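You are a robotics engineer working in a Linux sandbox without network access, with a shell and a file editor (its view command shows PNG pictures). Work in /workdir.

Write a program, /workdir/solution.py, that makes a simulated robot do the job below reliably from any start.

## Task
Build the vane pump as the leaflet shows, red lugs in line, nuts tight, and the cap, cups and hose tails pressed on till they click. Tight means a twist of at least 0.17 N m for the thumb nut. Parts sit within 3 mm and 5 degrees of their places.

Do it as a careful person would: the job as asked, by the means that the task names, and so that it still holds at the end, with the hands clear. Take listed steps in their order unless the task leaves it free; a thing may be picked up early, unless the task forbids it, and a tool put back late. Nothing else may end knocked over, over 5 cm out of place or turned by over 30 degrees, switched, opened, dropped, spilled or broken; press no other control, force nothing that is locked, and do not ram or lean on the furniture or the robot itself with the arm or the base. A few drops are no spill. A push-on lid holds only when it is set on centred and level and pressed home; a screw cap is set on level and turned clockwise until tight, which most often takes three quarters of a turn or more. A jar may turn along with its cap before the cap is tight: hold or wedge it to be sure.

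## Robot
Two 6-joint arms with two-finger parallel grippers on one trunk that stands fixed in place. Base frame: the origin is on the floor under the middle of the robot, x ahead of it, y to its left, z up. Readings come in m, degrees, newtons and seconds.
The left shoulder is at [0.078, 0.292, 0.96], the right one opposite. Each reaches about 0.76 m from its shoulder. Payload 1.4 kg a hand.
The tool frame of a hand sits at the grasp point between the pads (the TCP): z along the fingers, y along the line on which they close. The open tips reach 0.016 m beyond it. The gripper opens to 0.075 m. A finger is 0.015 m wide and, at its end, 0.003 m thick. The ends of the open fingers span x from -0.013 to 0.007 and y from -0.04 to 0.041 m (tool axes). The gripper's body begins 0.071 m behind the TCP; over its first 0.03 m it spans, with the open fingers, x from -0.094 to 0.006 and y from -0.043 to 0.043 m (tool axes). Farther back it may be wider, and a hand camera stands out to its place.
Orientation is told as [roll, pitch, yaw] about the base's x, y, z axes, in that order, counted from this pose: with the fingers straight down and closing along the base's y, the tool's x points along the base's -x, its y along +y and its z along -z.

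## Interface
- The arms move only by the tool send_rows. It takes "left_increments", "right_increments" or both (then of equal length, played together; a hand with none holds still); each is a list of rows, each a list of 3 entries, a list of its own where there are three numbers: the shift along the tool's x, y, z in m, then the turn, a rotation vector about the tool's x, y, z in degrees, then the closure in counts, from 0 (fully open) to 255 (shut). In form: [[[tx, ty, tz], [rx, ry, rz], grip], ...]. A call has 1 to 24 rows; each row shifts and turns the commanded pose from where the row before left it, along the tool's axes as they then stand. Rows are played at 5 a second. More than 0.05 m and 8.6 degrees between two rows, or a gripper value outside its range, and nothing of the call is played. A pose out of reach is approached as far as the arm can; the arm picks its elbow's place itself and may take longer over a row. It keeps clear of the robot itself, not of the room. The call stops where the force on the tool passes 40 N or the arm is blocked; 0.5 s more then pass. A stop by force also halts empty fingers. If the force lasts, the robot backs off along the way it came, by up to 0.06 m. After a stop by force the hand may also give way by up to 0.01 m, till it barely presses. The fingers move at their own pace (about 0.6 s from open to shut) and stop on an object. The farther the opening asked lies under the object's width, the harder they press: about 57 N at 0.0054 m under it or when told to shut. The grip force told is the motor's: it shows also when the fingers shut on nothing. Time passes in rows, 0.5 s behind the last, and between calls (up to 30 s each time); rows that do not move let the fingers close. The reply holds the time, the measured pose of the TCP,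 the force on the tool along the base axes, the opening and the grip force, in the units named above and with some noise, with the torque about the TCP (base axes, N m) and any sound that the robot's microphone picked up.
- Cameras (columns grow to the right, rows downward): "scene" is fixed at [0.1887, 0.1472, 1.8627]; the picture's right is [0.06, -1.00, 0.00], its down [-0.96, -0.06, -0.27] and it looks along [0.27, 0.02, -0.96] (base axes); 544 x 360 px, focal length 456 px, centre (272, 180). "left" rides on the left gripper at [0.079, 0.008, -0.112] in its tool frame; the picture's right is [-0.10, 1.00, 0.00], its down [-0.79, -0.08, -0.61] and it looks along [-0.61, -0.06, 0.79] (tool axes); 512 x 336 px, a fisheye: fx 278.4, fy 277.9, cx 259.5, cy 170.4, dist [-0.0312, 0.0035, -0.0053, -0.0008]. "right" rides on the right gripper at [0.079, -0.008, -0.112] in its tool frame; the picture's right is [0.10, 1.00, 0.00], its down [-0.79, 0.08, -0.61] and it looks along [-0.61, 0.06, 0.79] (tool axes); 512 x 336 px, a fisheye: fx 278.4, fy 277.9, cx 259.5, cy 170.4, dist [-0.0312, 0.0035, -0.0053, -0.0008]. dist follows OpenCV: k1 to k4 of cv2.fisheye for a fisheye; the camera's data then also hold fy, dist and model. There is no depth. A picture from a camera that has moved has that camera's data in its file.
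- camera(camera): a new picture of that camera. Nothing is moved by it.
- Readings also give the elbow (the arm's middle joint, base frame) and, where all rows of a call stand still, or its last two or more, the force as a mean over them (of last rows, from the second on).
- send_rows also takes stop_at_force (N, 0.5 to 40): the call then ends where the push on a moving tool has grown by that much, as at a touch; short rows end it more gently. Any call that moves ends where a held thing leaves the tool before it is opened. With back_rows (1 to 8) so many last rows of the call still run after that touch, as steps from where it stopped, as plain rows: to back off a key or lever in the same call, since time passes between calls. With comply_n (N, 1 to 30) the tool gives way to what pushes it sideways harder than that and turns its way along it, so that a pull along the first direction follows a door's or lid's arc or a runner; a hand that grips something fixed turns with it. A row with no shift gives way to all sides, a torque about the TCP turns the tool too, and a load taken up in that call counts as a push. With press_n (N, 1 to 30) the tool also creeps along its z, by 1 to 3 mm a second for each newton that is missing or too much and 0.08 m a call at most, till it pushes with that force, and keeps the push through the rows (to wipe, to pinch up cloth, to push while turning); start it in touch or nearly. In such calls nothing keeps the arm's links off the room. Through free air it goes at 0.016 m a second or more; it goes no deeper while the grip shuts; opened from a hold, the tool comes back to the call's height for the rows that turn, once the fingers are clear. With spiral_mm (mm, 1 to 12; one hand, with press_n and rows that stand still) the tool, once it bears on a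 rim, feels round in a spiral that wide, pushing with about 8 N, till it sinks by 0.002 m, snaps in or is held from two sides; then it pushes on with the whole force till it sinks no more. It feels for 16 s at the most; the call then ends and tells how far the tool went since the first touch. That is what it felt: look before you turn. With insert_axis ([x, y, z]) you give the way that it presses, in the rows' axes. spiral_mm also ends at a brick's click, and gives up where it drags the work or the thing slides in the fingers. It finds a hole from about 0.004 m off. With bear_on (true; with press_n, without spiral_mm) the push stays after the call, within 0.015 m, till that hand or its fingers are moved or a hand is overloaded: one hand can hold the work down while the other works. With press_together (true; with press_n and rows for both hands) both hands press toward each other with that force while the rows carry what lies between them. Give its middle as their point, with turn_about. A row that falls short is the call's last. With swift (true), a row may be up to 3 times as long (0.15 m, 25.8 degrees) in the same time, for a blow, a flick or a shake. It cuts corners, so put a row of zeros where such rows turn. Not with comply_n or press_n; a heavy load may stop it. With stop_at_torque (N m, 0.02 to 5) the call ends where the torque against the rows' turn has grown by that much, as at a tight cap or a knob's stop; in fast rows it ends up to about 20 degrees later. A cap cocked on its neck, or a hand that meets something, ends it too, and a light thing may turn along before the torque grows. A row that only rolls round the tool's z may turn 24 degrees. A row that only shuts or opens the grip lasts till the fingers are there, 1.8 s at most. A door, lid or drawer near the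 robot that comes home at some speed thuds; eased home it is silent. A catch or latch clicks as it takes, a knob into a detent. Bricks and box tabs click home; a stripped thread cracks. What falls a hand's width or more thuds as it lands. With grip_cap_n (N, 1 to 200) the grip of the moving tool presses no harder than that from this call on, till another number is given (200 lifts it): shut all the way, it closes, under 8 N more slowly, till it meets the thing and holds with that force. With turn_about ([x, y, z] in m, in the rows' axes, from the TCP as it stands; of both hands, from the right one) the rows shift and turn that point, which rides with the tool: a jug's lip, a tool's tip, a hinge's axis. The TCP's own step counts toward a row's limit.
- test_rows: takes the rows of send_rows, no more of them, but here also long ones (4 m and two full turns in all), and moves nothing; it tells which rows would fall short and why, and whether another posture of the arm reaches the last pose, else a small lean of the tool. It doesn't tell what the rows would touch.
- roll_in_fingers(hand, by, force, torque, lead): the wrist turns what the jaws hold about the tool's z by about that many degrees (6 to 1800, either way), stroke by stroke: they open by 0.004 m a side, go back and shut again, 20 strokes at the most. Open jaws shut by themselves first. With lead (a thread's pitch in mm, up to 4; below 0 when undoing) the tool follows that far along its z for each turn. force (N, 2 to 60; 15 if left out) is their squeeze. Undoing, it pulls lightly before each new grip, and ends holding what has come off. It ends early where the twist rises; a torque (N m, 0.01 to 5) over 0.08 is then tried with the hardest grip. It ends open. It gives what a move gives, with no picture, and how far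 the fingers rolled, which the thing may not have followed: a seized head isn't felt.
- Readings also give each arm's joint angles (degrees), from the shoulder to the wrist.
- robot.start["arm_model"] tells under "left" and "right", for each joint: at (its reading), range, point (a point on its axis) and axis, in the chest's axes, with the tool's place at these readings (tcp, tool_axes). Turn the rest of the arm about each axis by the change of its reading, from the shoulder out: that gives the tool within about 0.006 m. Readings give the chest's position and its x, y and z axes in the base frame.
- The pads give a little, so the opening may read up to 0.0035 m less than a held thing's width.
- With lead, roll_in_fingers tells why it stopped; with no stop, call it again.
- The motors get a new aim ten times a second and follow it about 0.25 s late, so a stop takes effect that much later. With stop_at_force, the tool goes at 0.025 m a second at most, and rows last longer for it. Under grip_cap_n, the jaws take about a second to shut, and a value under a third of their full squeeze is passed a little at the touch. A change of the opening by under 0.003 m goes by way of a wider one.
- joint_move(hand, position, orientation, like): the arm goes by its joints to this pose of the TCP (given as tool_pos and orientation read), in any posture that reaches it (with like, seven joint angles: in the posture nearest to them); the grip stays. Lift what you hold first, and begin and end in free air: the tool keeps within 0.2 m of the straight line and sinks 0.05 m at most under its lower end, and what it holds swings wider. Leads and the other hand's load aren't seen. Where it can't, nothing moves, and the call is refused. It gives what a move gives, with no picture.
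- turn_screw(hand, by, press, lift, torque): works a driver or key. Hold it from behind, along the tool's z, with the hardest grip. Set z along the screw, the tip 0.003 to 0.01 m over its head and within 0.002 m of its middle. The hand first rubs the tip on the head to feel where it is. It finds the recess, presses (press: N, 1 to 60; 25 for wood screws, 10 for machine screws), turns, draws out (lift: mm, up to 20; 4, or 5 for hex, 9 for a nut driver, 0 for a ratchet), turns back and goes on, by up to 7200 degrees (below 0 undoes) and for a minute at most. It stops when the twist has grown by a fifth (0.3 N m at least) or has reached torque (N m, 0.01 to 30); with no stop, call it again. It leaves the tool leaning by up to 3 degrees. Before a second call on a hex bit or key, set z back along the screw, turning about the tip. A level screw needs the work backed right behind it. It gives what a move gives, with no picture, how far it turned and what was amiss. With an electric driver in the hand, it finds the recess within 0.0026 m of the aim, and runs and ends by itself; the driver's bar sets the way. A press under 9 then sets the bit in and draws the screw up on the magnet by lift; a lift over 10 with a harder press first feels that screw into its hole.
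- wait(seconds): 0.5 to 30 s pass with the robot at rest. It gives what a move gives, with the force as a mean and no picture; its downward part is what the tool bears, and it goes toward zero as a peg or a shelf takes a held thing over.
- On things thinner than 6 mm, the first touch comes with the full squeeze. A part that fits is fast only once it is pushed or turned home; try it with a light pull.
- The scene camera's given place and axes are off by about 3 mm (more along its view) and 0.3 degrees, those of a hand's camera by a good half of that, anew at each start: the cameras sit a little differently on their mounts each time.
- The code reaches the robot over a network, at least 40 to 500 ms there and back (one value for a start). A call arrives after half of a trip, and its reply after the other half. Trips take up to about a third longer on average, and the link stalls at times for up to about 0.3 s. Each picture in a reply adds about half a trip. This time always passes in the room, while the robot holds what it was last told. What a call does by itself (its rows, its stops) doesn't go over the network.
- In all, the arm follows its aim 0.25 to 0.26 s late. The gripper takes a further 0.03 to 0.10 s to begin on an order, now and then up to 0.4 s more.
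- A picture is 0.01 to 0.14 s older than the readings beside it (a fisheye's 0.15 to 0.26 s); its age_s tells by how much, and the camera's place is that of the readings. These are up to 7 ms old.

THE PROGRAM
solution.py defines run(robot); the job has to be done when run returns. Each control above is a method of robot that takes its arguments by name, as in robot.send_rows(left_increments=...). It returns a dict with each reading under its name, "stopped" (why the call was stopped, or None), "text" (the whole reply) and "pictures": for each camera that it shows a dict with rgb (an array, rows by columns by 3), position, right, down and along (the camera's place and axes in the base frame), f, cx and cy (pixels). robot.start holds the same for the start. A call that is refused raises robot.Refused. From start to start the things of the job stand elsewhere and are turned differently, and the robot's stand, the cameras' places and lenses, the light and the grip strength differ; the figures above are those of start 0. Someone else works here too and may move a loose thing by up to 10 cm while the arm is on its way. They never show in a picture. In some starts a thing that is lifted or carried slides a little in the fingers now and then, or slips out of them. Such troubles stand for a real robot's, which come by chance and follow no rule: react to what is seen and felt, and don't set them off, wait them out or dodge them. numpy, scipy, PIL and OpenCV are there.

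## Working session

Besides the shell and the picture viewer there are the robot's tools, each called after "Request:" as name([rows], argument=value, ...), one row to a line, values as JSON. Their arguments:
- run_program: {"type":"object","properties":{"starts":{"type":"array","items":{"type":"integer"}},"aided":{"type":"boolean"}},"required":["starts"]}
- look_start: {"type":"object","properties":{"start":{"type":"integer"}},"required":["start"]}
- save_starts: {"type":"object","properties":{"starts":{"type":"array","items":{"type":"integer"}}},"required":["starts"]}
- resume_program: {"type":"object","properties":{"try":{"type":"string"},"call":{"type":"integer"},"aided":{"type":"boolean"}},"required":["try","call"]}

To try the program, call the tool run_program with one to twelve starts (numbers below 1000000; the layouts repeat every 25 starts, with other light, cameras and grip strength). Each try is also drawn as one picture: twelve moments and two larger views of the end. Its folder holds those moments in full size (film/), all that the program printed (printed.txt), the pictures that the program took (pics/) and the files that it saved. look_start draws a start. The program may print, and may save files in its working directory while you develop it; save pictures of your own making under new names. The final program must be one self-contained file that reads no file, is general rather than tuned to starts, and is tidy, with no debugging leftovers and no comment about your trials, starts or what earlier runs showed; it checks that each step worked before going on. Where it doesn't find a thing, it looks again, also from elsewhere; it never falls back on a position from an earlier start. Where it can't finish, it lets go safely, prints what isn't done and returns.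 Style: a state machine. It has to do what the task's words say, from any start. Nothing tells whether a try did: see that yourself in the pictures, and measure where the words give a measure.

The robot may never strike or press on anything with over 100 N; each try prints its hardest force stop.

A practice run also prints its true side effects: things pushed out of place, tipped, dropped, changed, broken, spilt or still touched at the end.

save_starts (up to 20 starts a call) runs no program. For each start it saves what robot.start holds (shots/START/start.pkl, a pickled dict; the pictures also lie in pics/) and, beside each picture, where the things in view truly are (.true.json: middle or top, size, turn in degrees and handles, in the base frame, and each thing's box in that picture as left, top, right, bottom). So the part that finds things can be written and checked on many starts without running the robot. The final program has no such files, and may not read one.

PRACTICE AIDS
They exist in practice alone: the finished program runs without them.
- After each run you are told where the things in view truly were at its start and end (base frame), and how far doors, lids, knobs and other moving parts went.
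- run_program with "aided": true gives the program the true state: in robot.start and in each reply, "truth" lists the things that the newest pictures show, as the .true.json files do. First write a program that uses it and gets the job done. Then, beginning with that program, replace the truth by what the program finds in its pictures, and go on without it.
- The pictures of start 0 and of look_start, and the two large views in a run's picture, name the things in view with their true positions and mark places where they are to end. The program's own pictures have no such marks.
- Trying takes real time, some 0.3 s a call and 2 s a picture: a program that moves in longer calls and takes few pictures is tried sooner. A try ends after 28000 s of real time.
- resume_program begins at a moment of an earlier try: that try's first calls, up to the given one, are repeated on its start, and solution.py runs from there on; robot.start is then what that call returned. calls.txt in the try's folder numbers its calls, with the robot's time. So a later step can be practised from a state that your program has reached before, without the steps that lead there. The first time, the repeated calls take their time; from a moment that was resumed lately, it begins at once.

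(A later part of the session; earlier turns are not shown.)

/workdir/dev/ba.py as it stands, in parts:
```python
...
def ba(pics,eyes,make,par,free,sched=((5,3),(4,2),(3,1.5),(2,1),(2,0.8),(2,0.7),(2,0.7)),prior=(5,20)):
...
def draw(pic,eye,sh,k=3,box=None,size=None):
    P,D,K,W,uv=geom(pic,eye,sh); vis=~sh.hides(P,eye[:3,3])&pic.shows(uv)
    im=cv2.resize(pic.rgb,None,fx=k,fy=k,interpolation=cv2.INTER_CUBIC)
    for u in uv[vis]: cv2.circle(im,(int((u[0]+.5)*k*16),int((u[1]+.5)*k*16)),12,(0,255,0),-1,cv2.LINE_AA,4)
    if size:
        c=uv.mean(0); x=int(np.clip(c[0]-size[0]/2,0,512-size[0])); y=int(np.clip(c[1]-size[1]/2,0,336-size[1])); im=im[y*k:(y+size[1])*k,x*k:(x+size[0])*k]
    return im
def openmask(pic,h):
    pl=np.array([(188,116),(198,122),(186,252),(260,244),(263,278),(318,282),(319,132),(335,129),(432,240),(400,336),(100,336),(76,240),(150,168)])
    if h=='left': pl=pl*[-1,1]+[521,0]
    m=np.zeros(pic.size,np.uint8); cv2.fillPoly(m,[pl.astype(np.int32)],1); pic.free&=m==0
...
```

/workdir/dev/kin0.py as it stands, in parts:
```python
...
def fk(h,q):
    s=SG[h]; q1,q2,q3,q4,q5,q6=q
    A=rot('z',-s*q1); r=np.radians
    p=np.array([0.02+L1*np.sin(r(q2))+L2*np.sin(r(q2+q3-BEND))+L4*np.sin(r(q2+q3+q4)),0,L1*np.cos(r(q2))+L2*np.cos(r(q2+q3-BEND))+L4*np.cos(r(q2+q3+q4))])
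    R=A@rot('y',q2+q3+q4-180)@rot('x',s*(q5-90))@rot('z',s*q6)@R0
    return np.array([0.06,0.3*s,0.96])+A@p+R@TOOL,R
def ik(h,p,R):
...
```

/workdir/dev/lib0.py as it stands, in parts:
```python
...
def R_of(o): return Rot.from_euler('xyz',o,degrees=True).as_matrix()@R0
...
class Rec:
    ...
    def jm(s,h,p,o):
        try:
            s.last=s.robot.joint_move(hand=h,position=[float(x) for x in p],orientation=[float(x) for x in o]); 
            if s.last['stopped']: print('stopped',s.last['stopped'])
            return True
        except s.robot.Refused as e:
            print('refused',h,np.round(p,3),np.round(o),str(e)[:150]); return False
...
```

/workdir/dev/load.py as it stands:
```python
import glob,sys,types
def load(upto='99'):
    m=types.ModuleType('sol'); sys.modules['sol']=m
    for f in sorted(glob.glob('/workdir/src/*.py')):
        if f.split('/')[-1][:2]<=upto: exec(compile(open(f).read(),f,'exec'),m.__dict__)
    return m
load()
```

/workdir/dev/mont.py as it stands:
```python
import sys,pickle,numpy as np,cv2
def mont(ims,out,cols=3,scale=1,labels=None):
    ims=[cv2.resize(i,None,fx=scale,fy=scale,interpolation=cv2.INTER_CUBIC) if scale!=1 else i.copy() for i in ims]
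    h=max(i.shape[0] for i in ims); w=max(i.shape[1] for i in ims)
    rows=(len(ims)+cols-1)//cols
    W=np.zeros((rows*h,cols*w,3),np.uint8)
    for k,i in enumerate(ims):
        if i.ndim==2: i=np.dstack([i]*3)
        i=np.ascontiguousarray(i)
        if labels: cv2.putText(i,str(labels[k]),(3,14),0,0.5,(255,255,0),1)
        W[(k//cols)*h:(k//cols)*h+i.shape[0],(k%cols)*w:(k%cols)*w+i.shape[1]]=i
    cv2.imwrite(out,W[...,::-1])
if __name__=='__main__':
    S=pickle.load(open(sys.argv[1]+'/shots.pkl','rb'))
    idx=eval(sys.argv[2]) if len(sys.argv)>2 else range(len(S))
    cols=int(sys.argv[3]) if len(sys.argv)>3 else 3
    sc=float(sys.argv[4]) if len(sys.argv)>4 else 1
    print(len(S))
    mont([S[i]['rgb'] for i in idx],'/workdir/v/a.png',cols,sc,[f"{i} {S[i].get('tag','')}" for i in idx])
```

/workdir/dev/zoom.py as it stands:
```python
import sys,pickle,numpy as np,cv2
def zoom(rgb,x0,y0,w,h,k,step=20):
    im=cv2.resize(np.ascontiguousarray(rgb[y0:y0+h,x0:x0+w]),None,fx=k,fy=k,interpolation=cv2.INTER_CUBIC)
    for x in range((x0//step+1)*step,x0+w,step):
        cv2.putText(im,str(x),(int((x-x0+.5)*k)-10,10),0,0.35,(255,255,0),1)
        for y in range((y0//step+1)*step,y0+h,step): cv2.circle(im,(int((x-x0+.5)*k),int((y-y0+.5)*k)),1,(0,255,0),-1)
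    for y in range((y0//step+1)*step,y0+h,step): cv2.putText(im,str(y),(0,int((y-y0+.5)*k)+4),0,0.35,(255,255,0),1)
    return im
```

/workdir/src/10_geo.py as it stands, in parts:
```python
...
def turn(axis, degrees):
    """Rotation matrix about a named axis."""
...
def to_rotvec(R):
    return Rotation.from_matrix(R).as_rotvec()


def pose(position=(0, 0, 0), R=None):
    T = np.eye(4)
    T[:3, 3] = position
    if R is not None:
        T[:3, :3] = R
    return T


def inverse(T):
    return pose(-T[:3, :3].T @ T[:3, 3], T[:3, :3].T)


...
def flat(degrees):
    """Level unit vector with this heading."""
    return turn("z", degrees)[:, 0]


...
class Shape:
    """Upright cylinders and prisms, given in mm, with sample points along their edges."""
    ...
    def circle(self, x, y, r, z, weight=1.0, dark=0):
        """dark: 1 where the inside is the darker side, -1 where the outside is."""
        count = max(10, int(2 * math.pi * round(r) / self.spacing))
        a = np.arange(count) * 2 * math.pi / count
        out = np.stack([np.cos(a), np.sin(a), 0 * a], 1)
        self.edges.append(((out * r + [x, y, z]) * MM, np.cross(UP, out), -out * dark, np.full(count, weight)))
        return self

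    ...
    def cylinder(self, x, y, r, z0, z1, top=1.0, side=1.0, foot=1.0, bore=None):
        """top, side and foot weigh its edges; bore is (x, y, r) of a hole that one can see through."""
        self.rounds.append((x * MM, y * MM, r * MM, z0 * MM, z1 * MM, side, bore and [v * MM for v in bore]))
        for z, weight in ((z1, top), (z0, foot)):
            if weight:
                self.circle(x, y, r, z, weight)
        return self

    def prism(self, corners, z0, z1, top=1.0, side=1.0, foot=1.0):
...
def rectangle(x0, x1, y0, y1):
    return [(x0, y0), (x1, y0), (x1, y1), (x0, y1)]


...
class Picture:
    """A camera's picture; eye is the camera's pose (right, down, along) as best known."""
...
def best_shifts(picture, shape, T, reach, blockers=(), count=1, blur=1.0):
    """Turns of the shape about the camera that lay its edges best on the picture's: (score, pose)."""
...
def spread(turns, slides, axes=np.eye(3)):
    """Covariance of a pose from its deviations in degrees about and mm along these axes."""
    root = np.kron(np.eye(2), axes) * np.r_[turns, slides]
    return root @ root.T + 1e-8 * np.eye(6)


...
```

View /workdir/v/b.png

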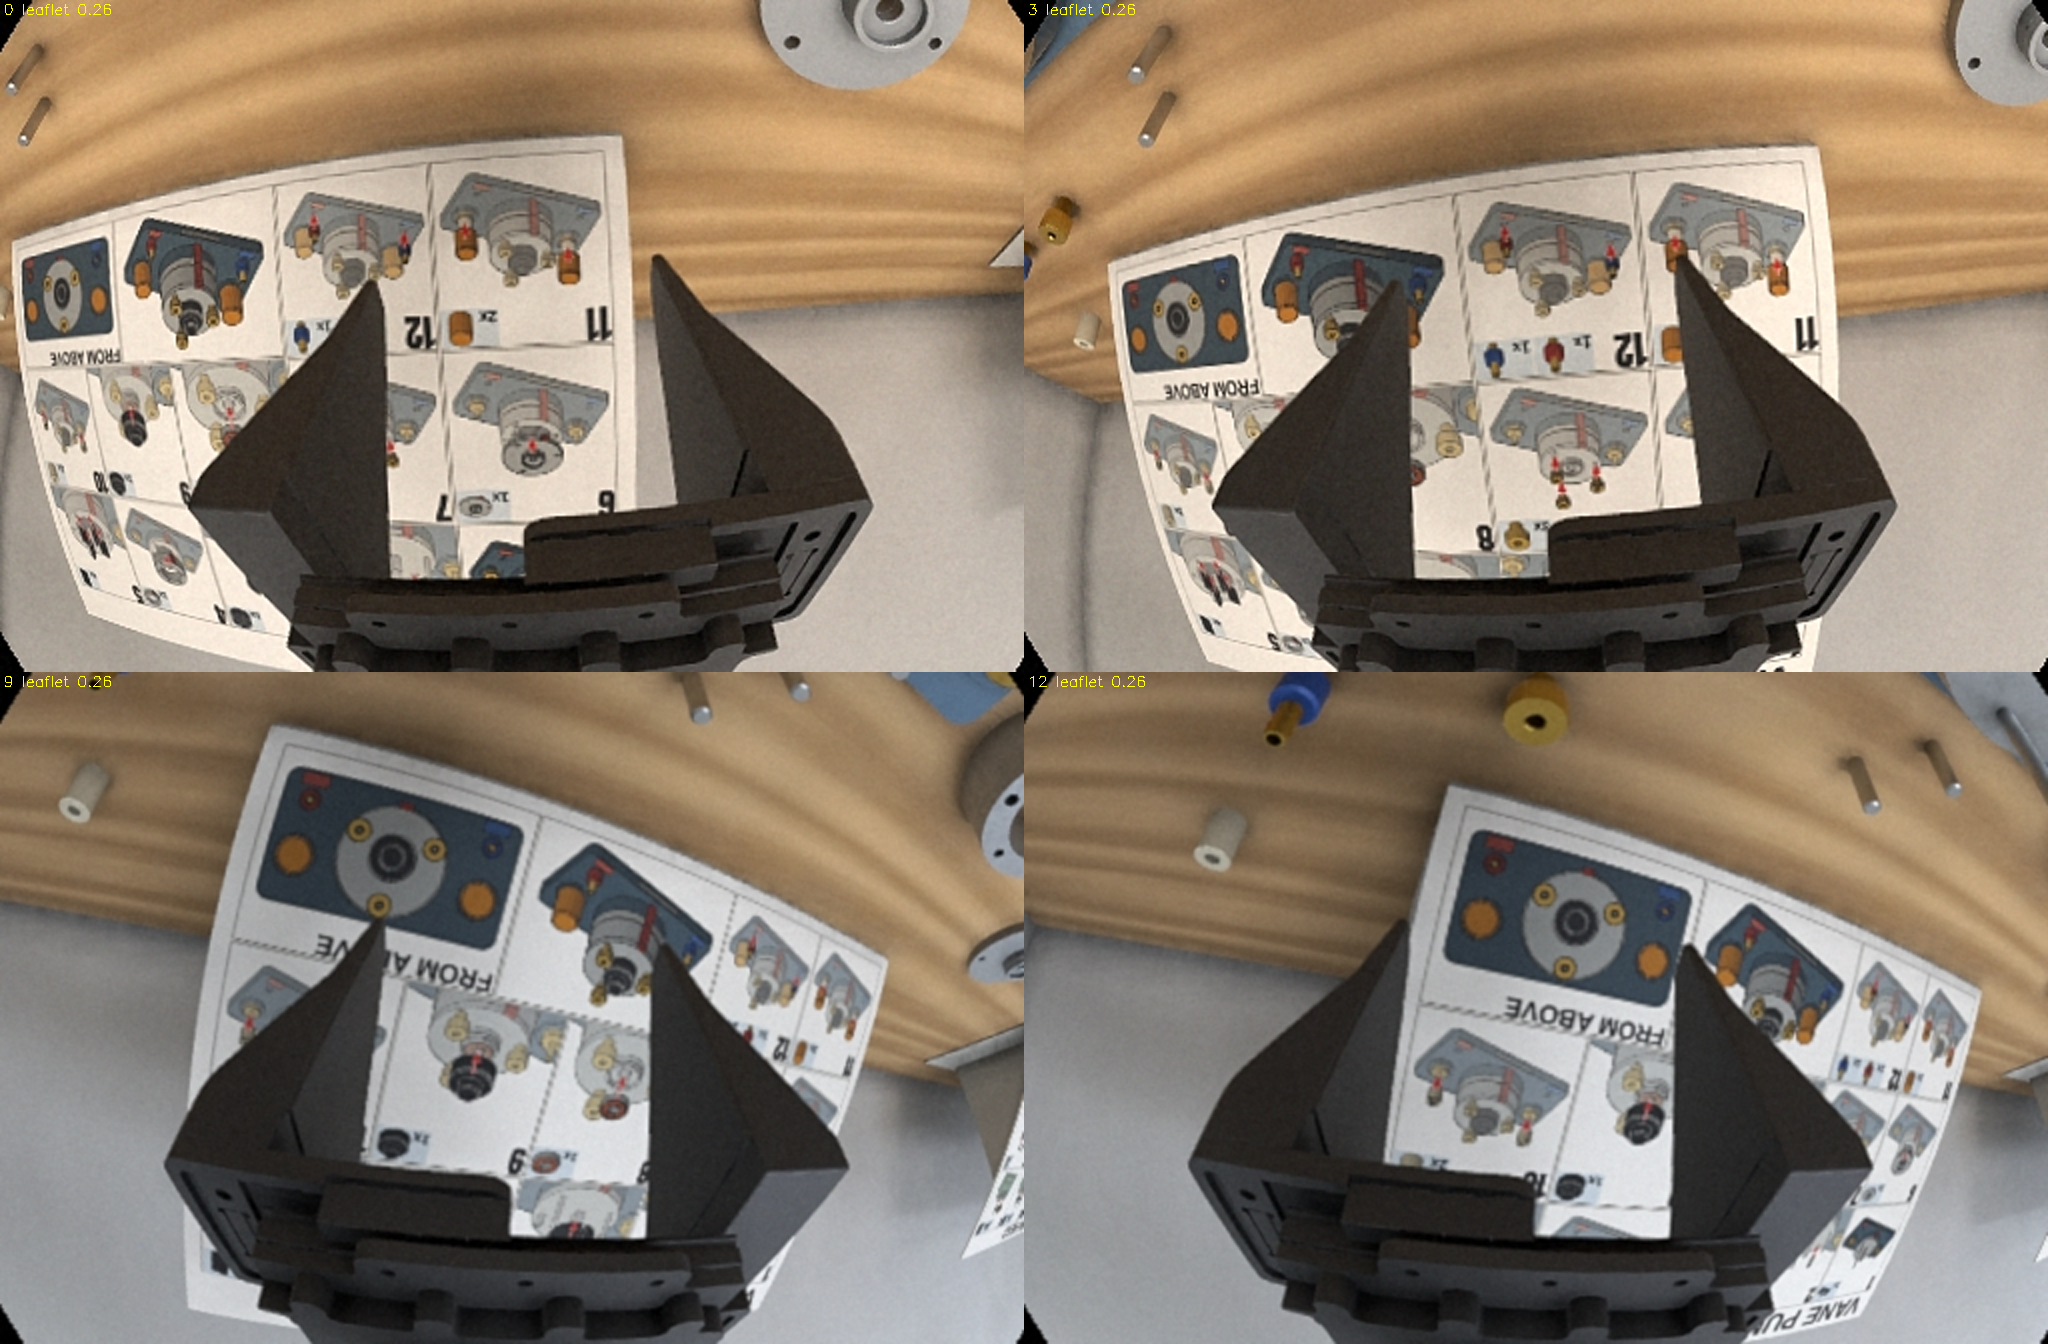

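View /workdir/v/a.png

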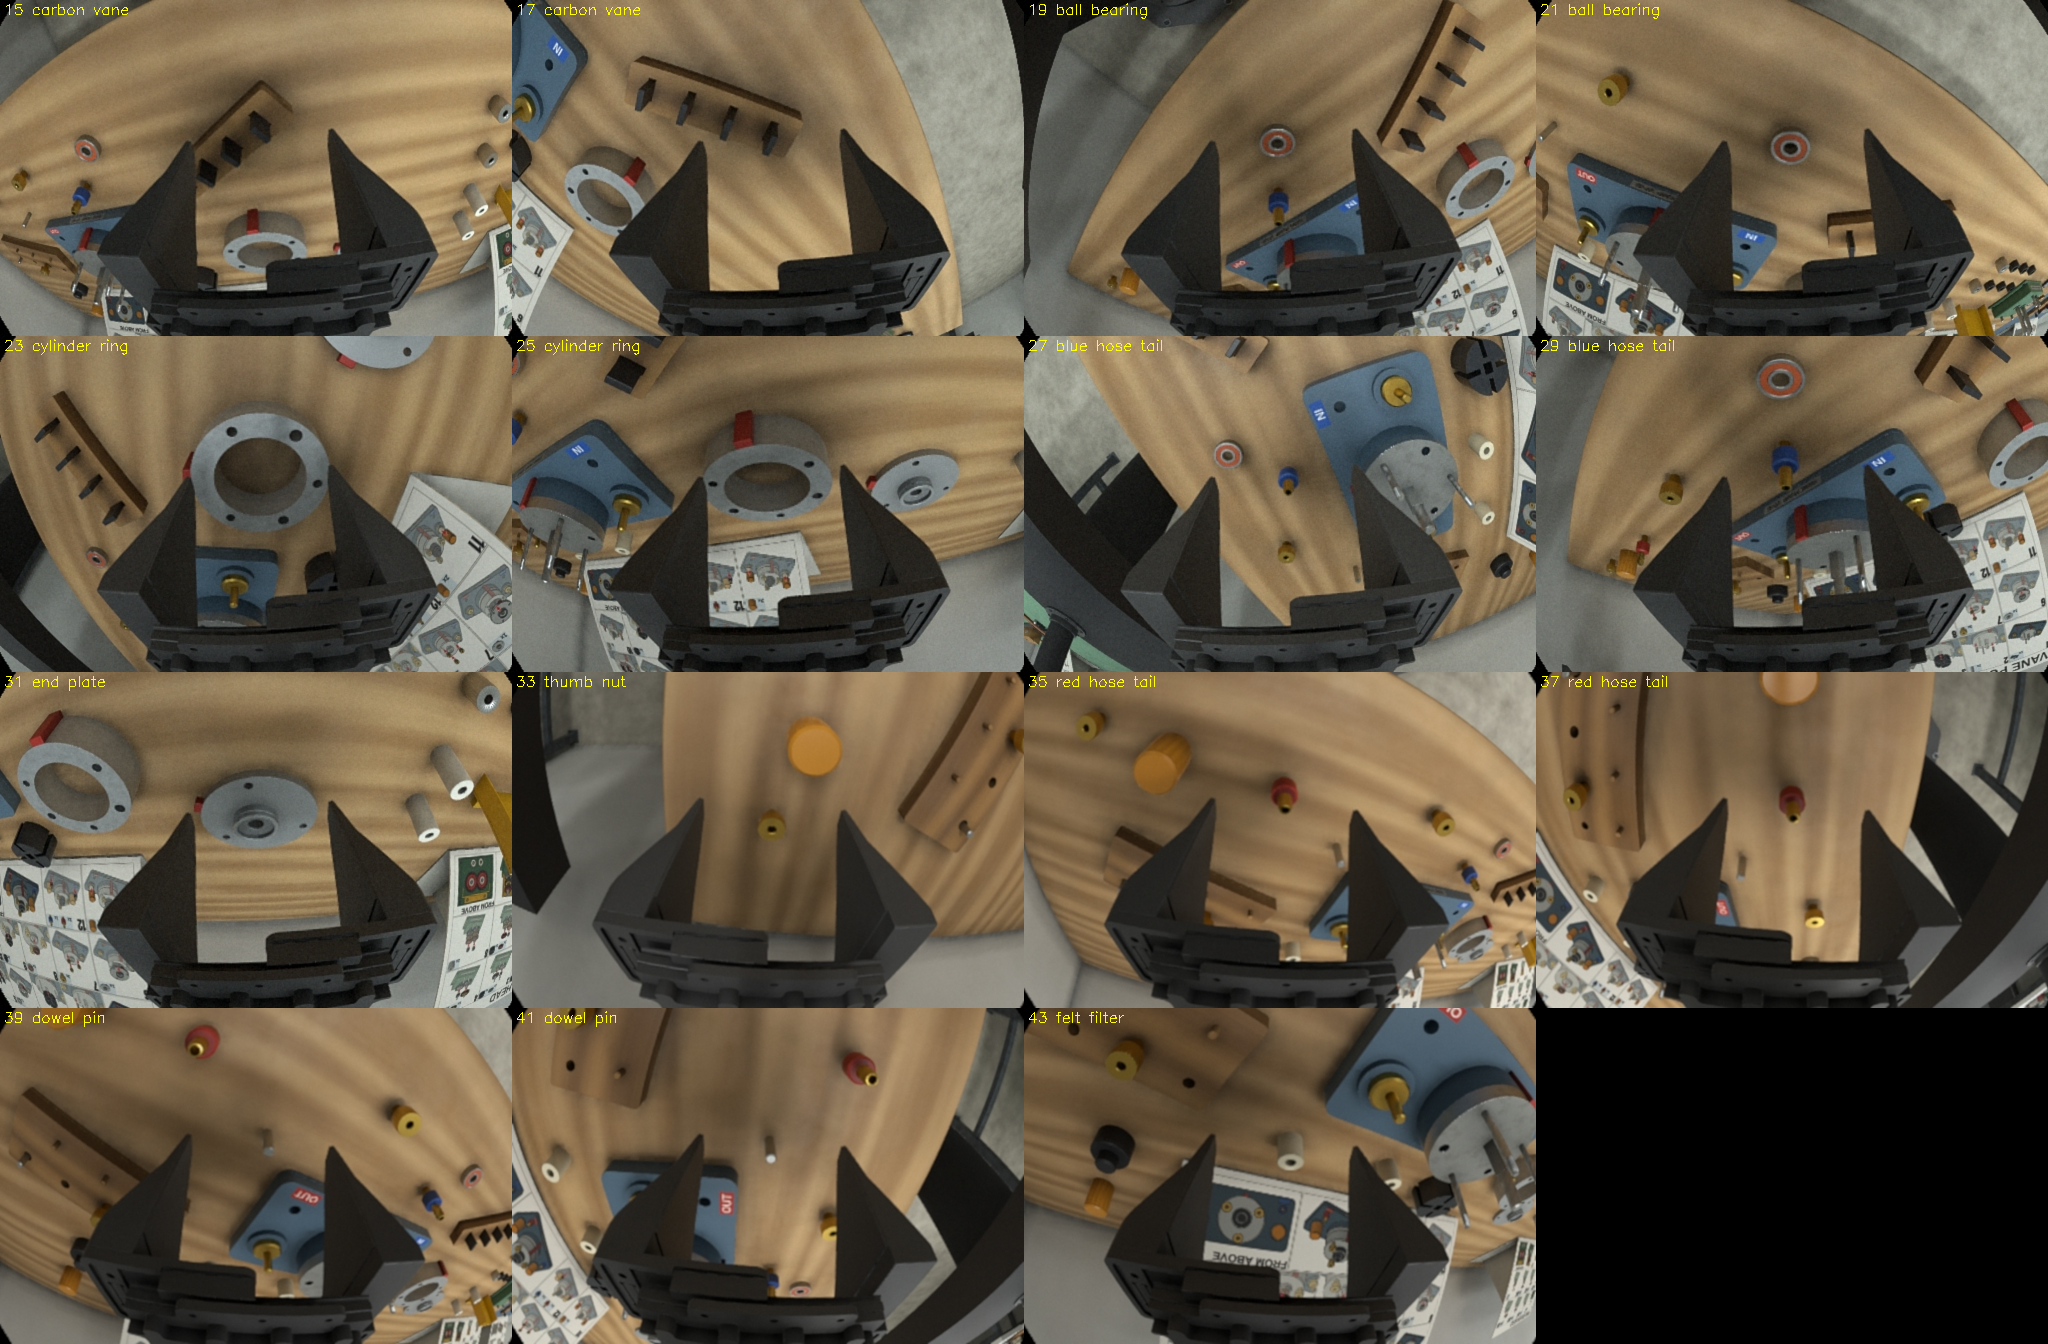

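```bash
cd /workdir/dev; cat > ba_ring.py <<'E'
from ba import *
def make(g):
    s=Shape(2.0)
    s.cylinder(0,0,50,0,g['h'],bore=(0,0,g['b'])); s.circle(0,0,g['b'],g['h']); s.circle(0,0,g['b'],0)
    for a in (0,120,240): s.circle(*(flat(a)[:2]*g['Rs']),g['sr'],g['h'],dark=1)
    for a in (60,-60): s.circle(*(flat(a)[:2]*g['Rd']),g['dr'],g['h'],dark=1)
    s.prism(rectangle(g['lug'],-49.5,-g['lw'],g['lw']),0,g['lz'])
    return s
par=dict(h=30,b=33,Rs=41.5,Rd=41.5,sr=3.8,dr=4.5,lug=-55.5,lw=5.5,lz=30)
pics=[];eyes=[]
for run,idx in (('009_start14',(22,23,24,25,31)),('005_start0',(3,4))):
    S=pickle.load(open(f'/workdir/runs/{run}/shots.pkl','rb'))
    t=[t for s in S for t in (s['truth'] or []) if t['name']=='cylinder ring'][0]; print(t)
    for i in idx:
        p=Picture(S[i]); openmask(p,S[i]['cam']); best=None
        for a in range(0,360,90):
          for da in (-4,0,4):
            B=pose([*t['centre'][:2],TABLE],turn('z',t['yaw']+a+da))
            T=best_shifts(p,make(par),B,30,blur=1.5)[0][1]
            f=Fit(p,make(par),B,spread([4]*3,[15]*3),p.eye[:3,3],T,reach=6)
            f=Fit(p,make(par),f.pose,spread([4]*3,[15]*3),None,None,reach=4)
            if best is None or f.support>best[0].support: best=(f,a)
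        print(i,best[1],best[0].support,best[0].seen)
        if best[0].support>.5: pics.append(p); eyes.append(inverse(best[0].pose)@p.eye)
par,eyes=ba(pics,eyes,make,par,list(par))
mont([draw(p,e,make(par),3,size=(170,170)) for p,e in zip(pics,eyes)],'/workdir/v/a.png',3)
E
python3 ba_ring.py
```

```text
{'name': 'cylinder ring', 'centre': [0.53, 0.211, 0.755], 'size': [0.1, 0.106, 0.03], 'yaw': -90.0, 'tilt': 0, 'foot_top_z': [0.74, 0.77]}
22 90 0.8368704108499037 418.0
23 90 0.8674862400712331 402.0
24 90 0.8553395431079596 422.0
25 90 0.8256770659401192 427.0
31 90 0.877069721694054 460.0
{'name': 'cylinder ring', 'centre': [0.573, 0.311, 0.755], 'size': [0.1, 0.106, 0.03], 'yaw': 90.0, 'tilt': 0, 'foot_top_z': [0.74, 0.77]}
3 90 0.8577017232364389 362.0
4 90 0.8482253377328135 349.0
h=29.71(0.06) b=32.95(0.02) Rs=41.55(0.05) Rd=41.72(0.07) sr=3.31(0.03) dr=4.50(3.00) lug=-55.80(0.06) lw=5.79(0.04) lz=29.25(0.13)
rms [0.19 0.19 0.17 0.21 0.18 0.17 0.18]
```

View /workdir/v/a.png

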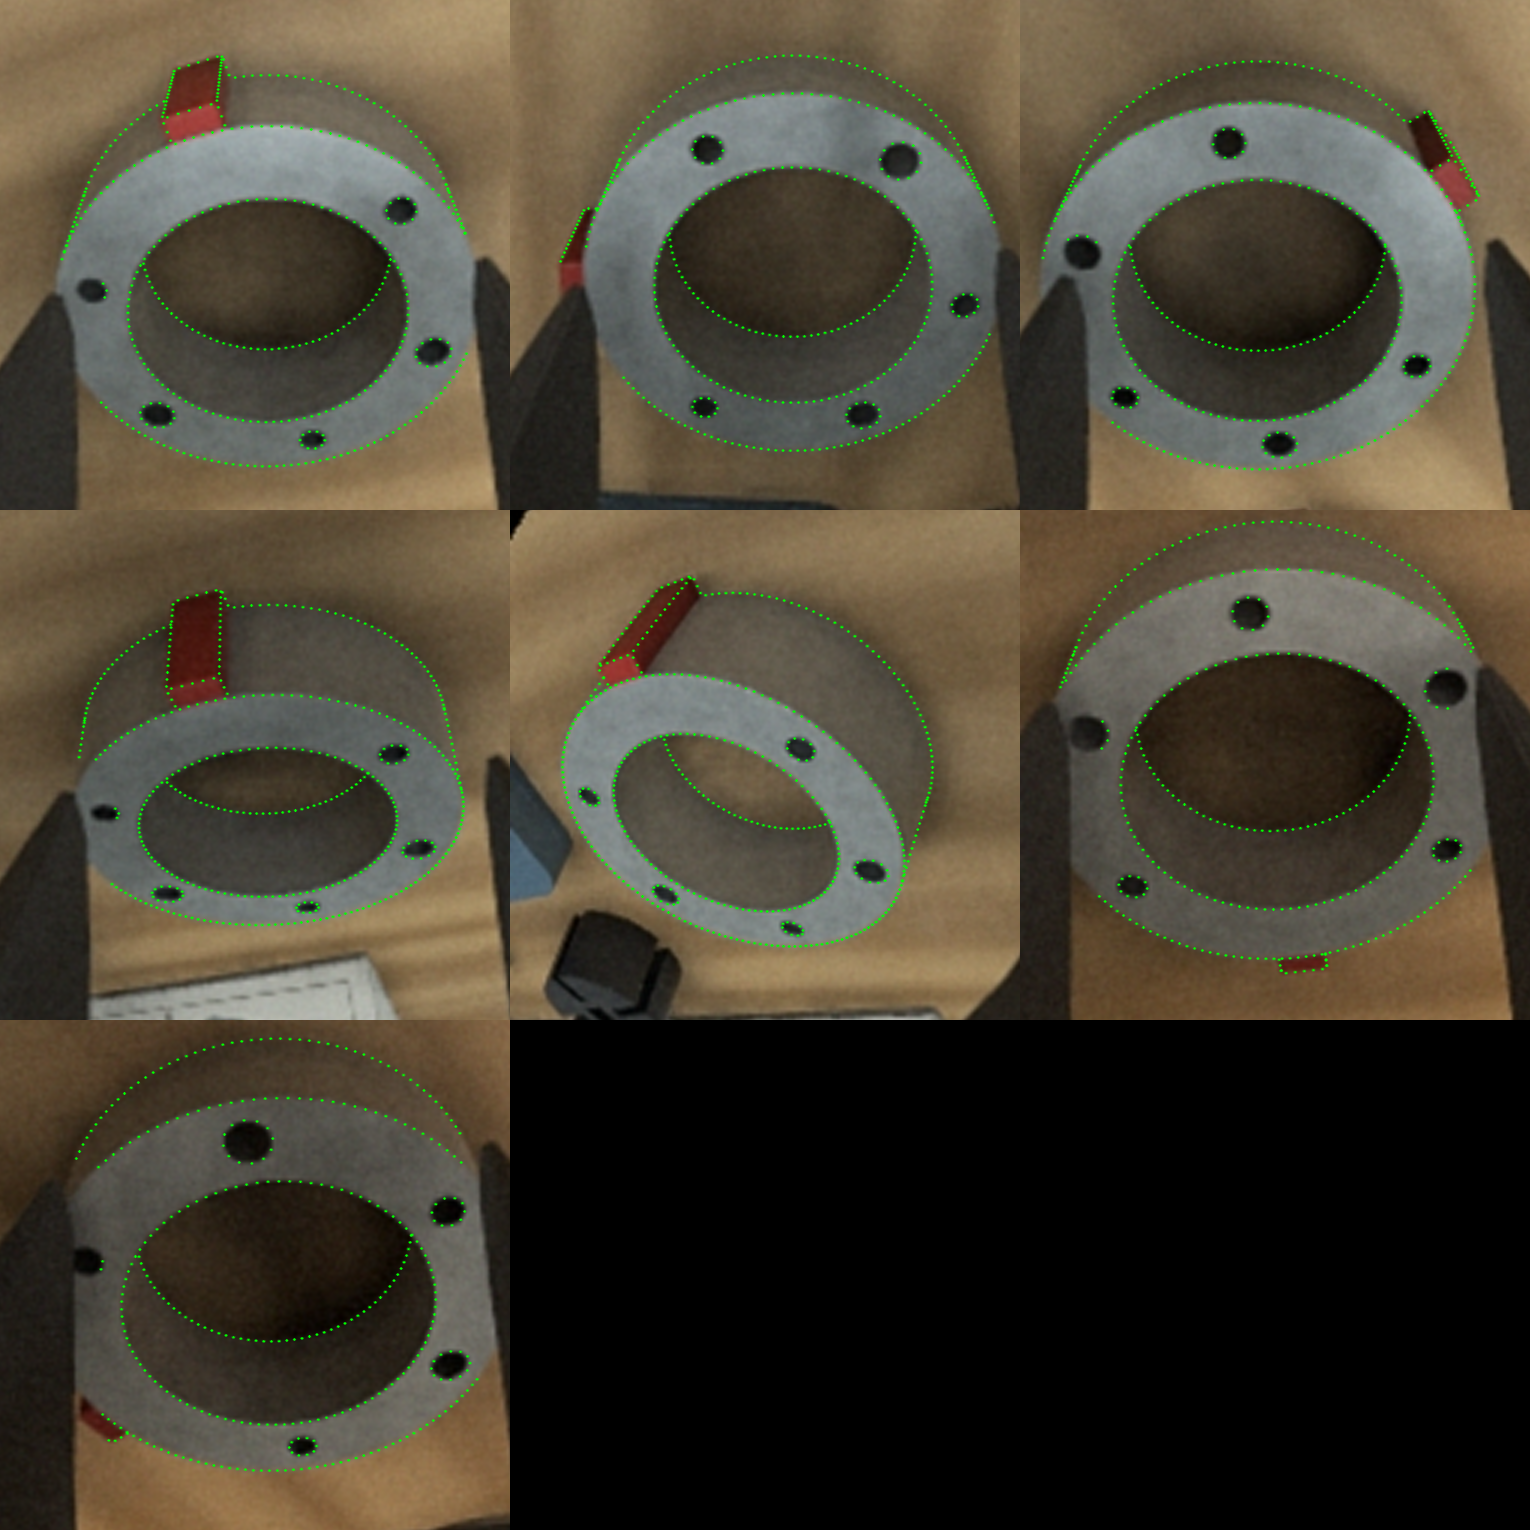

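```bash
cd /workdir; cat > solution.py <<'E'
import sys,os; sys.path.insert(0,'/workdir/dev')
from lib0 import *
import load; from sol import *
import kin0
def run(robot):
    r=Rec(robot); rng=np.random.default_rng(1); log=[]
    r.jm('left',[0.27,0.42,0.98],[0,0,0]); h='right'
    for p,o in (([0.45,-0.15,0.92],[0,-25,20]),([0.32,-0.3,0.88],[0,0,-30])):
        r.jm(h,p,o); A=pose(p,R_of(o)); q0=kin0.ik(h,A[:3,3],A[:3,:3]); q=q0.copy()
        def go(qs,tag):
            nonlocal A
            rows=[]
            for qq in qs:
                B=pose(*kin0.fk(h,qq)); D=inverse(A)@B; rows.append([D[:3,3].tolist(),np.degrees(to_rotvec(D[:3,:3])).tolist(),0]); A=B
            x=robot.send_rows(right_increments=rows)
            log.append((tag,qs[-1].copy(),{k:v for k,v in x.items() if k.startswith(h) or k in('time','stopped')}))
            return x
        go([q],'still')
        for s in [2,0,0]+[-0.15]*12+[0.15]*12+[-2,0,0]+[0.4]*4+[-0.4]*4:
            q=q+s*np.array([1,1,-1,1,1,1]); x=go([q],'all')
        print(x['text'])
    pickle.dump(log,open('log.pkl','wb'))
E
```

```text
(no output)
```

Request:
run_program(starts=[7,9], aided=true)

```text
start 7: the program ran to its end; ended at 82 s after 81 calls; force stops 0; side effects: none; picture: runs/011_start7/film.png
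truly, at the start (base frame, m): slotted rotor middle [0.413, 0.169, 0.755], turned 88.0 degrees; cylinder ring middle [0.573, 0.182, 0.755], turned 89.0 degrees; end plate middle [0.517, 0.352, 0.75], turned 126.0 degrees; carbon vane middle [0.389, 0.35, 0.763], turned -22.0 degrees; carbon vane middle [0.377, 0.32, 0.763], turned -22.0 degrees; carbon vane middle [0.365, 0.291, 0.763], turned -22.0 degrees; carbon vane middle [0.353, 0.261, 0.763], turned -22.0 degrees; dowel pin middle [0.516, -0.278, 0.754], turned 31.0 degrees; ball bearing middle [0.613, -0.144, 0.744], turned 7.0 degrees; felt filter middle [0.355, -0.118, 0.753], turned -31.0 degrees; felt filter middle [0.657, -0.374, 0.753], turned -53.0 degrees; thumb nut middle [0.381, -0.033, 0.752], turned -33.0 degrees; thumb nut middle [0.354, 0.066, 0.752], turned 95.0 degrees; thumb nut middle [0.442, -0.211, 0.769], turned -167.0 degrees; red hose tail middle [0.401, -0.424, 0.761], turned 0.0 degrees; bearing cap middle [0.327, -0.259, 0.757], turned -105.0 degrees
truly, at the end (base frame, m): slotted rotor middle [0.413, 0.169, 0.755], turned 88.0 degrees; cylinder ring middle [0.573, 0.182, 0.755], turned 89.0 degrees; end plate middle [0.517, 0.352, 0.75], turned 126.0 degrees; carbon vane middle [0.389, 0.35, 0.763], turned -22.0 degrees; carbon vane middle [0.377, 0.32, 0.763], turned -22.0 degrees; carbon vane middle [0.365, 0.291, 0.763], turned -22.0 degrees; carbon vane middle [0.353, 0.261, 0.763], turned -22.0 degrees; dowel pin middle [0.65, -0.142, 0.754], turned -161.0 degrees; dowel pin middle [0.516, -0.278, 0.754], turned 31.0 degrees; ball bearing middle [0.613, -0.144, 0.744], turned 7.0 degrees; felt filter middle [0.355, -0.118, 0.753], turned -31.0 degrees; felt filter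 middle [0.657, -0.374, 0.753], turned -53.0 degrees; thumb nut middle [0.381, -0.033, 0.752], turned -33.0 degrees; thumb nut middle [0.354, 0.066, 0.752], turned 95.0 degrees; thumb nut middle [0.442, -0.211, 0.769], turned -167.0 degrees; red hose tail middle [0.401, -0.424, 0.761], turned 0.0 degrees
time: 42.1
left_tool_pos: [0.2704, 0.4212, 0.9789]
left_orientation: [0.5, 0.1, 0.2]
left_wrist_force: [1.3, 0.0, 0.1]
left_wrist_torque: [0.03, 0.01, 0.02]
left_gripper_width: 0.0749
left_grasp_force: 0.1
left_joint angles: [-25.1, 2.0, 0.0, 102.8, 75.1, 90.5, -25.0]
left_elbow: [0.087, 0.3119, 1.2239]
right_tool_pos: [0.4497, -0.1498, 0.9164]
right_orientation: [0.0, -24.3, 19.9]
right_wrist_force: [2.6, 1.7, -0.3]
right_wrist_torque: [0.02, -0.04, -0.04]
right_gripper_width: 0.0749
right_grasp_force: 0.1
right_joint angles: [21.2, 20.6, 0.0, 95.5, 39.7, 90.6, 1.2]
right_elbow: [0.1651, -0.2592, 1.2069]
right joints allow a turn about the tool's z of: [120.0, -120.0]
chest position: [-0.0001, -0.0001, 0.9603]
chest axes: [[1.0, 0.0, 0.0], [0.0, 1.0, 0.0], [0.0, 0.0, 1.0]]
time: 82.2
left_tool_pos: [0.2703, 0.421, 0.9792]
left_orientation: [0.5, 0.1, 0.2]
left_wrist_force: [1.1, 0.6, 0.3]
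left_wrist_torque: [0.05, 0.0, 0.0]
left_gripper_width: 0.0749
left_grasp_force: 0.1
left_joint angles: [-25.2, 1.9, 0.0, 102.8, 75.1, 90.5, -25.0]
left_elbow: [0.0859, 0.3119, 1.2239]
right_tool_pos: [0.3205, -0.3004, 0.8785]
right_orientation: [-0.6, 0.4, -30.1]
right_wrist_force: [3.1, -0.3, 0.2]
right_wrist_torque: [-0.01, 0.03, -0.03]
right_gripper_width: 0.0749
right_grasp_force: 0.0
right_joint angles: [-4.1, 11.0, 0.0, 116.2, 53.3, 90.4, 26.1]
right_elbow: [0.13, -0.305, 1.219]
right joints allow a turn about the tool's z of: [90.0, -150.0]
chest position: [-0.0001, -0.0001, 0.9603]
chest axes: [[1.0, 0.0, 0.0], [0.0, 1.0, 0.0], [0.0, 0.0, 1.0]]

start 9: the program ran to its end; ended at 80 s after 81 calls; force stops 0; side effects: none; picture: runs/011_start9/film.png
truly, at the start (base frame, m): slotted rotor middle [0.282, 0.24, 0.755], turned 1.0 degrees; cylinder ring middle [0.609, 0.381, 0.755], turned -126.0 degrees; end plate middle [0.251, 0.387, 0.75], turned 167.0 degrees; carbon vane middle [0.496, 0.424, 0.763], turned -9.0 degrees; carbon vane middle [0.49, 0.392, 0.763], turned -9.0 degrees; carbon vane middle [0.485, 0.36, 0.763], turned -9.0 degrees; carbon vane middle [0.48, 0.329, 0.763], turned -9.0 degrees; dowel pin middle [0.277, -0.307, 0.754], turned -72.0 degrees; dowel pin middle [0.482, -0.25, 0.754], turned 40.0 degrees; ball bearing middle [0.291, 0.03, 0.744], turned -56.0 degrees; felt filter middle [0.249, -0.074, 0.753], turned 69.0 degrees; felt filter middle [0.562, -0.128, 0.753], turned -25.0 degrees; thumb nut middle [0.349, 0.064, 0.752], turned -39.0 degrees; thumb nut middle [0.612, -0.138, 0.752], turned 75.0 degrees; thumb nut middle [0.593, -0.229, 0.752], turned 145.0 degrees; blue hose tail middle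 [0.599, -0.337, 0.761], turned -89.0 degrees
truly, at the end (base frame, m): slotted rotor middle [0.282, 0.24, 0.755], turned 1.0 degrees; cylinder ring middle [0.609, 0.381, 0.755], turned -126.0 degrees; end plate middle [0.251, 0.387, 0.75], turned 167.0 degrees; carbon vane middle [0.496, 0.424, 0.763], turned -9.0 degrees; carbon vane middle [0.49, 0.392, 0.763], turned -9.0 degrees; carbon vane middle [0.485, 0.36, 0.763], turned -9.0 degrees; dowel pin middle [0.277, -0.307, 0.754], turned -72.0 degrees; dowel pin middle [0.482, -0.25, 0.754], turned 40.0 degrees; ball bearing middle [0.291, 0.03, 0.744], turned -56.0 degrees; felt filter middle [0.249, -0.074, 0.753], turned 69.0 degrees; felt filter middle [0.562, -0.128, 0.753], turned -25.0 degrees; thumb nut middle [0.349, 0.064, 0.752], turned -39.0 degrees; thumb nut middle [0.612, -0.138, 0.752], turned 75.0 degrees; thumb nut middle [0.593, -0.229, 0.752], turned 145.0 degrees; blue hose tail middle [0.599, -0.337, 0.761], turned -89.0 degrees; red hose tail middle [0.6, -0.282, 0.761], turned -126.0 degrees
time: 40.9
left_tool_pos: [0.2701, 0.4211, 0.9797]
left_orientation: [0.2, 0.4, 0.2]
left_wrist_force: [0.5, 1.2, 0.1]
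left_wrist_torque: [0.01, 0.03, -0.01]
left_gripper_width: 0.075
left_grasp_force: 0.2
left_joint angles: [-25.3, 2.3, 0.0, 102.5, 75.5, 90.3, -25.1]
left_elbow: [0.088, 0.313, 1.224]
right_tool_pos: [0.4488, -0.1492, 0.9157]
right_orientation: [-0.1, -24.4, 19.9]
right_wrist_force: [4.4, 2.5, 1.2]
right_wrist_torque: [-0.03, 0.03, -0.08]
right_gripper_width: 0.075
right_grasp_force: 0.0
right_joint angles: [21.3, 20.3, 0.0, 96.0, 39.3, 90.7, 1.3]
right_elbow: [0.164, -0.2591, 1.208]
right joints allow a turn about the tool's z of: [120.0, -120.0]
chest position: [0.0001, -0.0, 0.9599]
chest axes: [[1.0, 0.0, 0.0], [0.0, 1.0, 0.0], [0.0, 0.0, 1.0]]
time: 80.2
left_tool_pos: [0.2696, 0.4211, 0.9797]
left_orientation: [0.1, 0.4, 0.2]
left_wrist_force: [-0.2, 0.5, -0.1]
left_wrist_torque: [-0.01, 0.01, 0.0]
left_gripper_width: 0.075
left_grasp_force: 0.1
left_joint angles: [-25.4, 2.2, 0.0, 102.6, 75.5, 90.3, -25.2]
left_elbow: [0.087, 0.3131, 1.2241]
right_tool_pos: [0.3198, -0.2993, 0.8781]
right_orientation: [-0.7, 0.2, -30.1]
right_wrist_force: [0.7, 0.2, -0.7]
right_wrist_torque: [0.01, 0.03, -0.05]
right_gripper_width: 0.075
right_grasp_force: 0.0
right_joint angles: [-3.8, 10.8, 0.0, 116.6, 53.1, 90.5, 26.3]
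right_elbow: [0.1291, -0.3048, 1.219]
right joints allow a turn about the tool's z of: [90.0, -150.0]
chest position: [0.0001, -0.0, 0.9599]
chest axes: [[1.0, 0.0, 0.0], [0.0, 1.0, 0.0], [0.0, 0.0, 1.0]]
```

```bash
cd /workdir/dev; cat > fr.py <<'E'
import pickle,numpy as np,kin0,sys
from lib0 import R_of
np.set_printoptions(linewidth=220,suppress=True,precision=2)
L=pickle.load(open(sys.argv[1]+'/log.pkl','rb'))
for tag,q,x in L[:int(sys.argv[2])]:
    qj=np.array(x['right_joint angles'])[[0,1,3,4,5,6]]
    qm=kin0.ik('right',x['right_tool_pos'],R_of(x['right_orientation']))
    print('%.2f'%(q[0]-L[0][1][0]),(q-qm),(q-qj).round(1),np.round((kin0.fk('right',q)[0]-x['right_tool_pos'])*1e3,1),x['right_wrist_force'])
E
python3 fr.py ../runs/011_start9 39; python3 -c "
import pickle
L=pickle.load(open('/workdir/runs/011_start9/log.pkl','rb'));print(L[3][2])"
```

```text
0.00 [ 0.06  0.44  0.25 -0.09 -0.07 -0.12] [ 0.1  0.5  0.2 -0.1 -0.  -0.1] [-1.3  0.1 -4.3] [0.2, -0.2, 1.1]
2.00 [ 0.23  0.76 -0.59  0.35  0.24  0.18] [ 0.2  0.7 -0.5  0.3  0.3  0.2] [ 0.4  1.4 -2.5] [-0.3, -1.2, -0.1]
2.00 [ 0.21  0.65 -0.48  0.25  0.14  0.16] [ 0.2  0.6 -0.5  0.2  0.2  0.2] [ 0.3  1.5 -2.2] [-1.2, -2.1, -1.2]
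2.00 [ 0.22  0.63 -0.45  0.24  0.14  0.17] [ 0.2  0.6 -0.4  0.2  0.2  0.2] [ 0.2  1.5 -2.2] [-2.3, -1.8, -0.3]
1.85 [ 0.02  0.23 -0.12  0.16 -0.03 -0.03] [ 0.1  0.2 -0.2  0.1  0.   0.1] [-0.3  0.1 -1.1] [-2.5, -1.6, -1.0]
1.70 [ 0.05  0.1   0.12 -0.09 -0.05 -0.1 ] [ 0.   0.1  0.1  0.  -0.  -0.1] [-0.4  0.3 -1.2] [0.8, -0.5, 1.5]
1.55 [-0.16 -0.04  0.26 -0.24 -0.18 -0.22] [-0.1 -0.1  0.2 -0.2 -0.3 -0.2] [ 0.  -0.9 -0.8] [-1.0, -0.5, 0.2]
1.40 [-0.11 -0.09  0.25 -0.23 -0.34 -0.36] [-0.1 -0.1  0.4 -0.4 -0.3 -0.4] [-0.2 -0.2 -0.5] [1.5, 1.7, 0.0]
1.25 [-0.24 -0.27  0.02  0.15 -0.22 -0.13] [-0.2 -0.3  0.   0.2 -0.2 -0.1] [-0.  -1.3  1.6] [3.3, 1.3, -0.1]
1.10 [-0.32 -0.4   0.14  0.01 -0.35 -0.21] [-0.3 -0.4  0.2  0.  -0.3 -0.2] [ 0.1 -1.5  2. ] [1.3, 0.0, -0.2]
0.95 [-0.24 -0.57  0.32 -0.14 -0.4  -0.15] [-0.2 -0.6  0.3 -0.1 -0.5 -0.1] [-0.3 -0.9  2.4] [0.5, 0.6, -0.6]
0.80 [-0.34 -0.72  0.46 -0.29 -0.54 -0.26] [-0.3 -0.7  0.4 -0.2 -0.5 -0.3] [-0.1 -1.3  2.8] [4.8, 1.7, 0.9]
0.65 [-0.18 -0.93  0.58 -0.44 -0.54 -0.3 ] [-0.2 -0.9  0.5 -0.4 -0.6 -0.3] [-0.4 -0.1  3.8] [-0.6, -0.7, -0.8]
0.50 [-0.01 -0.84  0.44 -0.22  0.01  0.02] [ 0.  -0.9  0.5 -0.3 -0.   0. ] [-0.6 -0.4  3.7] [-0.2, 0.6, -0.7]
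0.35 [-0.16 -0.98  0.61 -0.39 -0.14 -0.13] [-0.1 -1.1  0.6 -0.4 -0.2 -0.1] [-0.4 -1.1  4. ] [2.1, 1.8, 0.1]
0.20 [-0.31 -1.13  0.78 -0.56 -0.39 -0.27] [-0.3 -1.1  0.8 -0.6 -0.3 -0.2] [-0.2 -1.5  4.3] [1.7, 0.7, -0.1]
0.35 [-0.16 -0.98  0.63 -0.41 -0.24 -0.12] [-0.1 -1.   0.6 -0.4 -0.2 -0. ] [-0.5 -0.8  3.9] [1.1, 0.6, 0.3]
0.50 [-0.04 -0.83  0.47 -0.26 -0.1  -0.  ] [ 0.  -0.8  0.5 -0.3 -0.   0. ] [-0.6 -0.3  3.5] [2.1, 2.2, 0.0]
0.65 [ 0.1  -0.71  0.35 -0.1   0.09  0.23] [ 0.1 -0.7  0.3 -0.   0.1  0.2] [-1.   0.3  3.2] [3.1, 0.8, 0.1]
0.80 [ 0.12 -0.56  0.12  0.02  0.19  0.26] [ 0.1 -0.5  0.1  0.   0.3  0.3] [-0.4  0.4  3.2] [2.1, 1.3, 0.0]
0.95 [ 0.16 -0.51  0.09 -0.16  0.08  0.03] [ 0.2 -0.5  0.  -0.1  0.1 -0. ] [0.2 1.1 3.2] [-2.8, -1.2, -1.7]
1.10 [ 0.14 -0.21 -0.19  0.07  0.16  0.03] [ 0.1 -0.2 -0.1  0.   0.2  0. ] [0.5 0.9 2.4] [0.1, -0.7, -0.5]
1.25 [-0.09 -0.12 -0.24  0.16 -0.06  0.01] [-0.1 -0.1 -0.3  0.2 -0.1  0.1] [ 0.8 -0.2  1.9] [-0.5, 0.2, -1.0]
1.40 [ 0.06  0.   -0.42  0.18  0.2   0.16] [ 0.  -0.  -0.4  0.1  0.2  0.1] [1.3 0.5 2. ] [-3.9, -1.0, -0.7]
1.55 [ 0.18  0.16 -0.56  0.3   0.24  0.28] [ 0.2  0.1 -0.6  0.3  0.2  0.3] [1.  1.3 1.6] [-1.4, -0.4, -1.3]
1.70 [ 0.32  0.3  -0.72  0.47  0.38  0.42] [ 0.3  0.3 -0.7  0.4  0.4  0.4] [0.8 2.  1.3] [-0.7, -0.4, -0.3]
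1.85 [ 0.21  0.37 -0.48  0.09  0.12  0.05] [ 0.3  0.3 -0.4 -0.   0.1  0.1] [ 1.2  1.8 -0.1] [-2.0, -1.0, -1.0]
2.00 [ 0.33  0.36 -0.31  0.18  0.35  0.18] [ 0.3  0.4 -0.2  0.1  0.3  0.1] [-0.1  1.6 -1. ] [-3.1, -1.3, -0.2]
0.00 [-0.3  -0.89  0.39 -0.41 -0.31 -0.28] [-0.3 -0.9  0.4 -0.4 -0.3 -0.2] [ 0.9 -1.3  4.5] [2.6, 1.4, 0.2]
0.00 [-0.33 -0.89  0.36 -0.39 -0.42 -0.31] [-0.3 -0.9  0.4 -0.4 -0.3 -0.3] [ 0.9 -1.2  4.6] [3.1, 1.5, -0.2]
0.00 [-0.33 -0.89  0.36 -0.39 -0.42 -0.31] [-0.3 -0.9  0.4 -0.4 -0.3 -0.3] [ 0.9 -1.2  4.6] [2.6, 0.9, 0.4]
0.40 [-0.14 -0.49 -0.1   0.08  0.02  0.18] [-0.2 -0.5 -0.   0.  -0.   0.1] [ 0.8 -0.6  3.9] [1.0, 0.0, 1.7]
0.80 [ 0.11 -0.02 -0.09 -0.11  0.1   0.07] [ 0.1 -0.1 -0.  -0.2  0.1  0.1] [0.7 0.9 0.7] [2.3, 0.0, 0.6]
1.20 [ 0.29  0.3  -0.45  0.32  0.45  0.36] [ 0.3  0.3 -0.4  0.2  0.5  0.4] [ 0.3  1.2 -0. ] [-0.2, 0.3, 1.1]
1.60 [ 0.34  0.32 -0.07  0.    0.5   0.16] [ 0.3  0.4 -0.1  0.   0.5  0.2] [-0.3  1.1 -1.9] [-1.6, -1.0, -0.1]
1.20 [ 0.1   0.02  0.2  -0.25  0.21 -0.19] [ 0.1 -0.   0.3 -0.4  0.2 -0.2] [ 0.1 -0.1 -0.9] [0.3, 0.6, 0.1]
0.80 [-0.11 -0.34 -0.11  0.22 -0.15 -0.04] [-0.1 -0.3 -0.1  0.2 -0.2 -0.1] [ 0.1 -0.4  2.7] [-0.2, 0.6, -0.7]
0.40 [-0.39 -0.73  0.31 -0.2  -0.6  -0.33] [-0.4 -0.7  0.3 -0.3 -0.6 -0.4] [ 0.3 -1.3  3.7] [1.2, 0.8, 0.0]
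0.00 [-0.22 -0.53 -0.13  0.05 -0.22 -0.3 ] [-0.2 -0.5 -0.1  0.  -0.2 -0.3] [ 1.2 -0.8  4.3] [4.4, 2.5, 1.2]
{'stopped': None, 'time': 6.6, 'right_tool_pos': [0.4463, -0.1418, 0.917], 'right_orientation': [-1.1, -23.5, 19.8], 'right_wrist_force': [-2.3, -1.8, -0.3], 'right_mean force': [-2.28, -1.29, -0.3], 'right_wrist_torque': [0.05, 0.01, 0.01], 'right_gripper_width': 0.075, 'right_grasp_force': 0.0, 'right_joint angles': [22.9, 21.2, 0.0, 94.3, 41.1, 92.3, 2.8], 'right_elbow': [0.1661, -0.255, 1.2059], "right joints allow a turn about the tool's z of": [120.0, -120.0]}
```

```bash
cd /workdir/dev; cat > t1.py <<'E'
import pickle,numpy as np,cv2
from zoom import zoom
from mont import mont
S=pickle.load(open('/workdir/runs/010_start9/shots.pkl','rb'))
sh=np.median([s['rgb'] for s in S if s['cam']=='right'],0)
S=pickle.load(open('/workdir/runs/006_start5/shots.pkl','rb'))+pickle.load(open('/workdir/runs/007_start5/shots.pkl','rb'))
op=np.percentile([s['rgb'] for s in S if s['cam']=='right'],70,axis=0)
g=lambda a:(255*(a/255)**0.6).astype(np.uint8)
mont([zoom(g(op),60,100,400,236,4),zoom(g(sh),60,100,400,236,4)],'/workdir/v/a.png',1)
E
python3 t1.py
```

```text
(no output)
```

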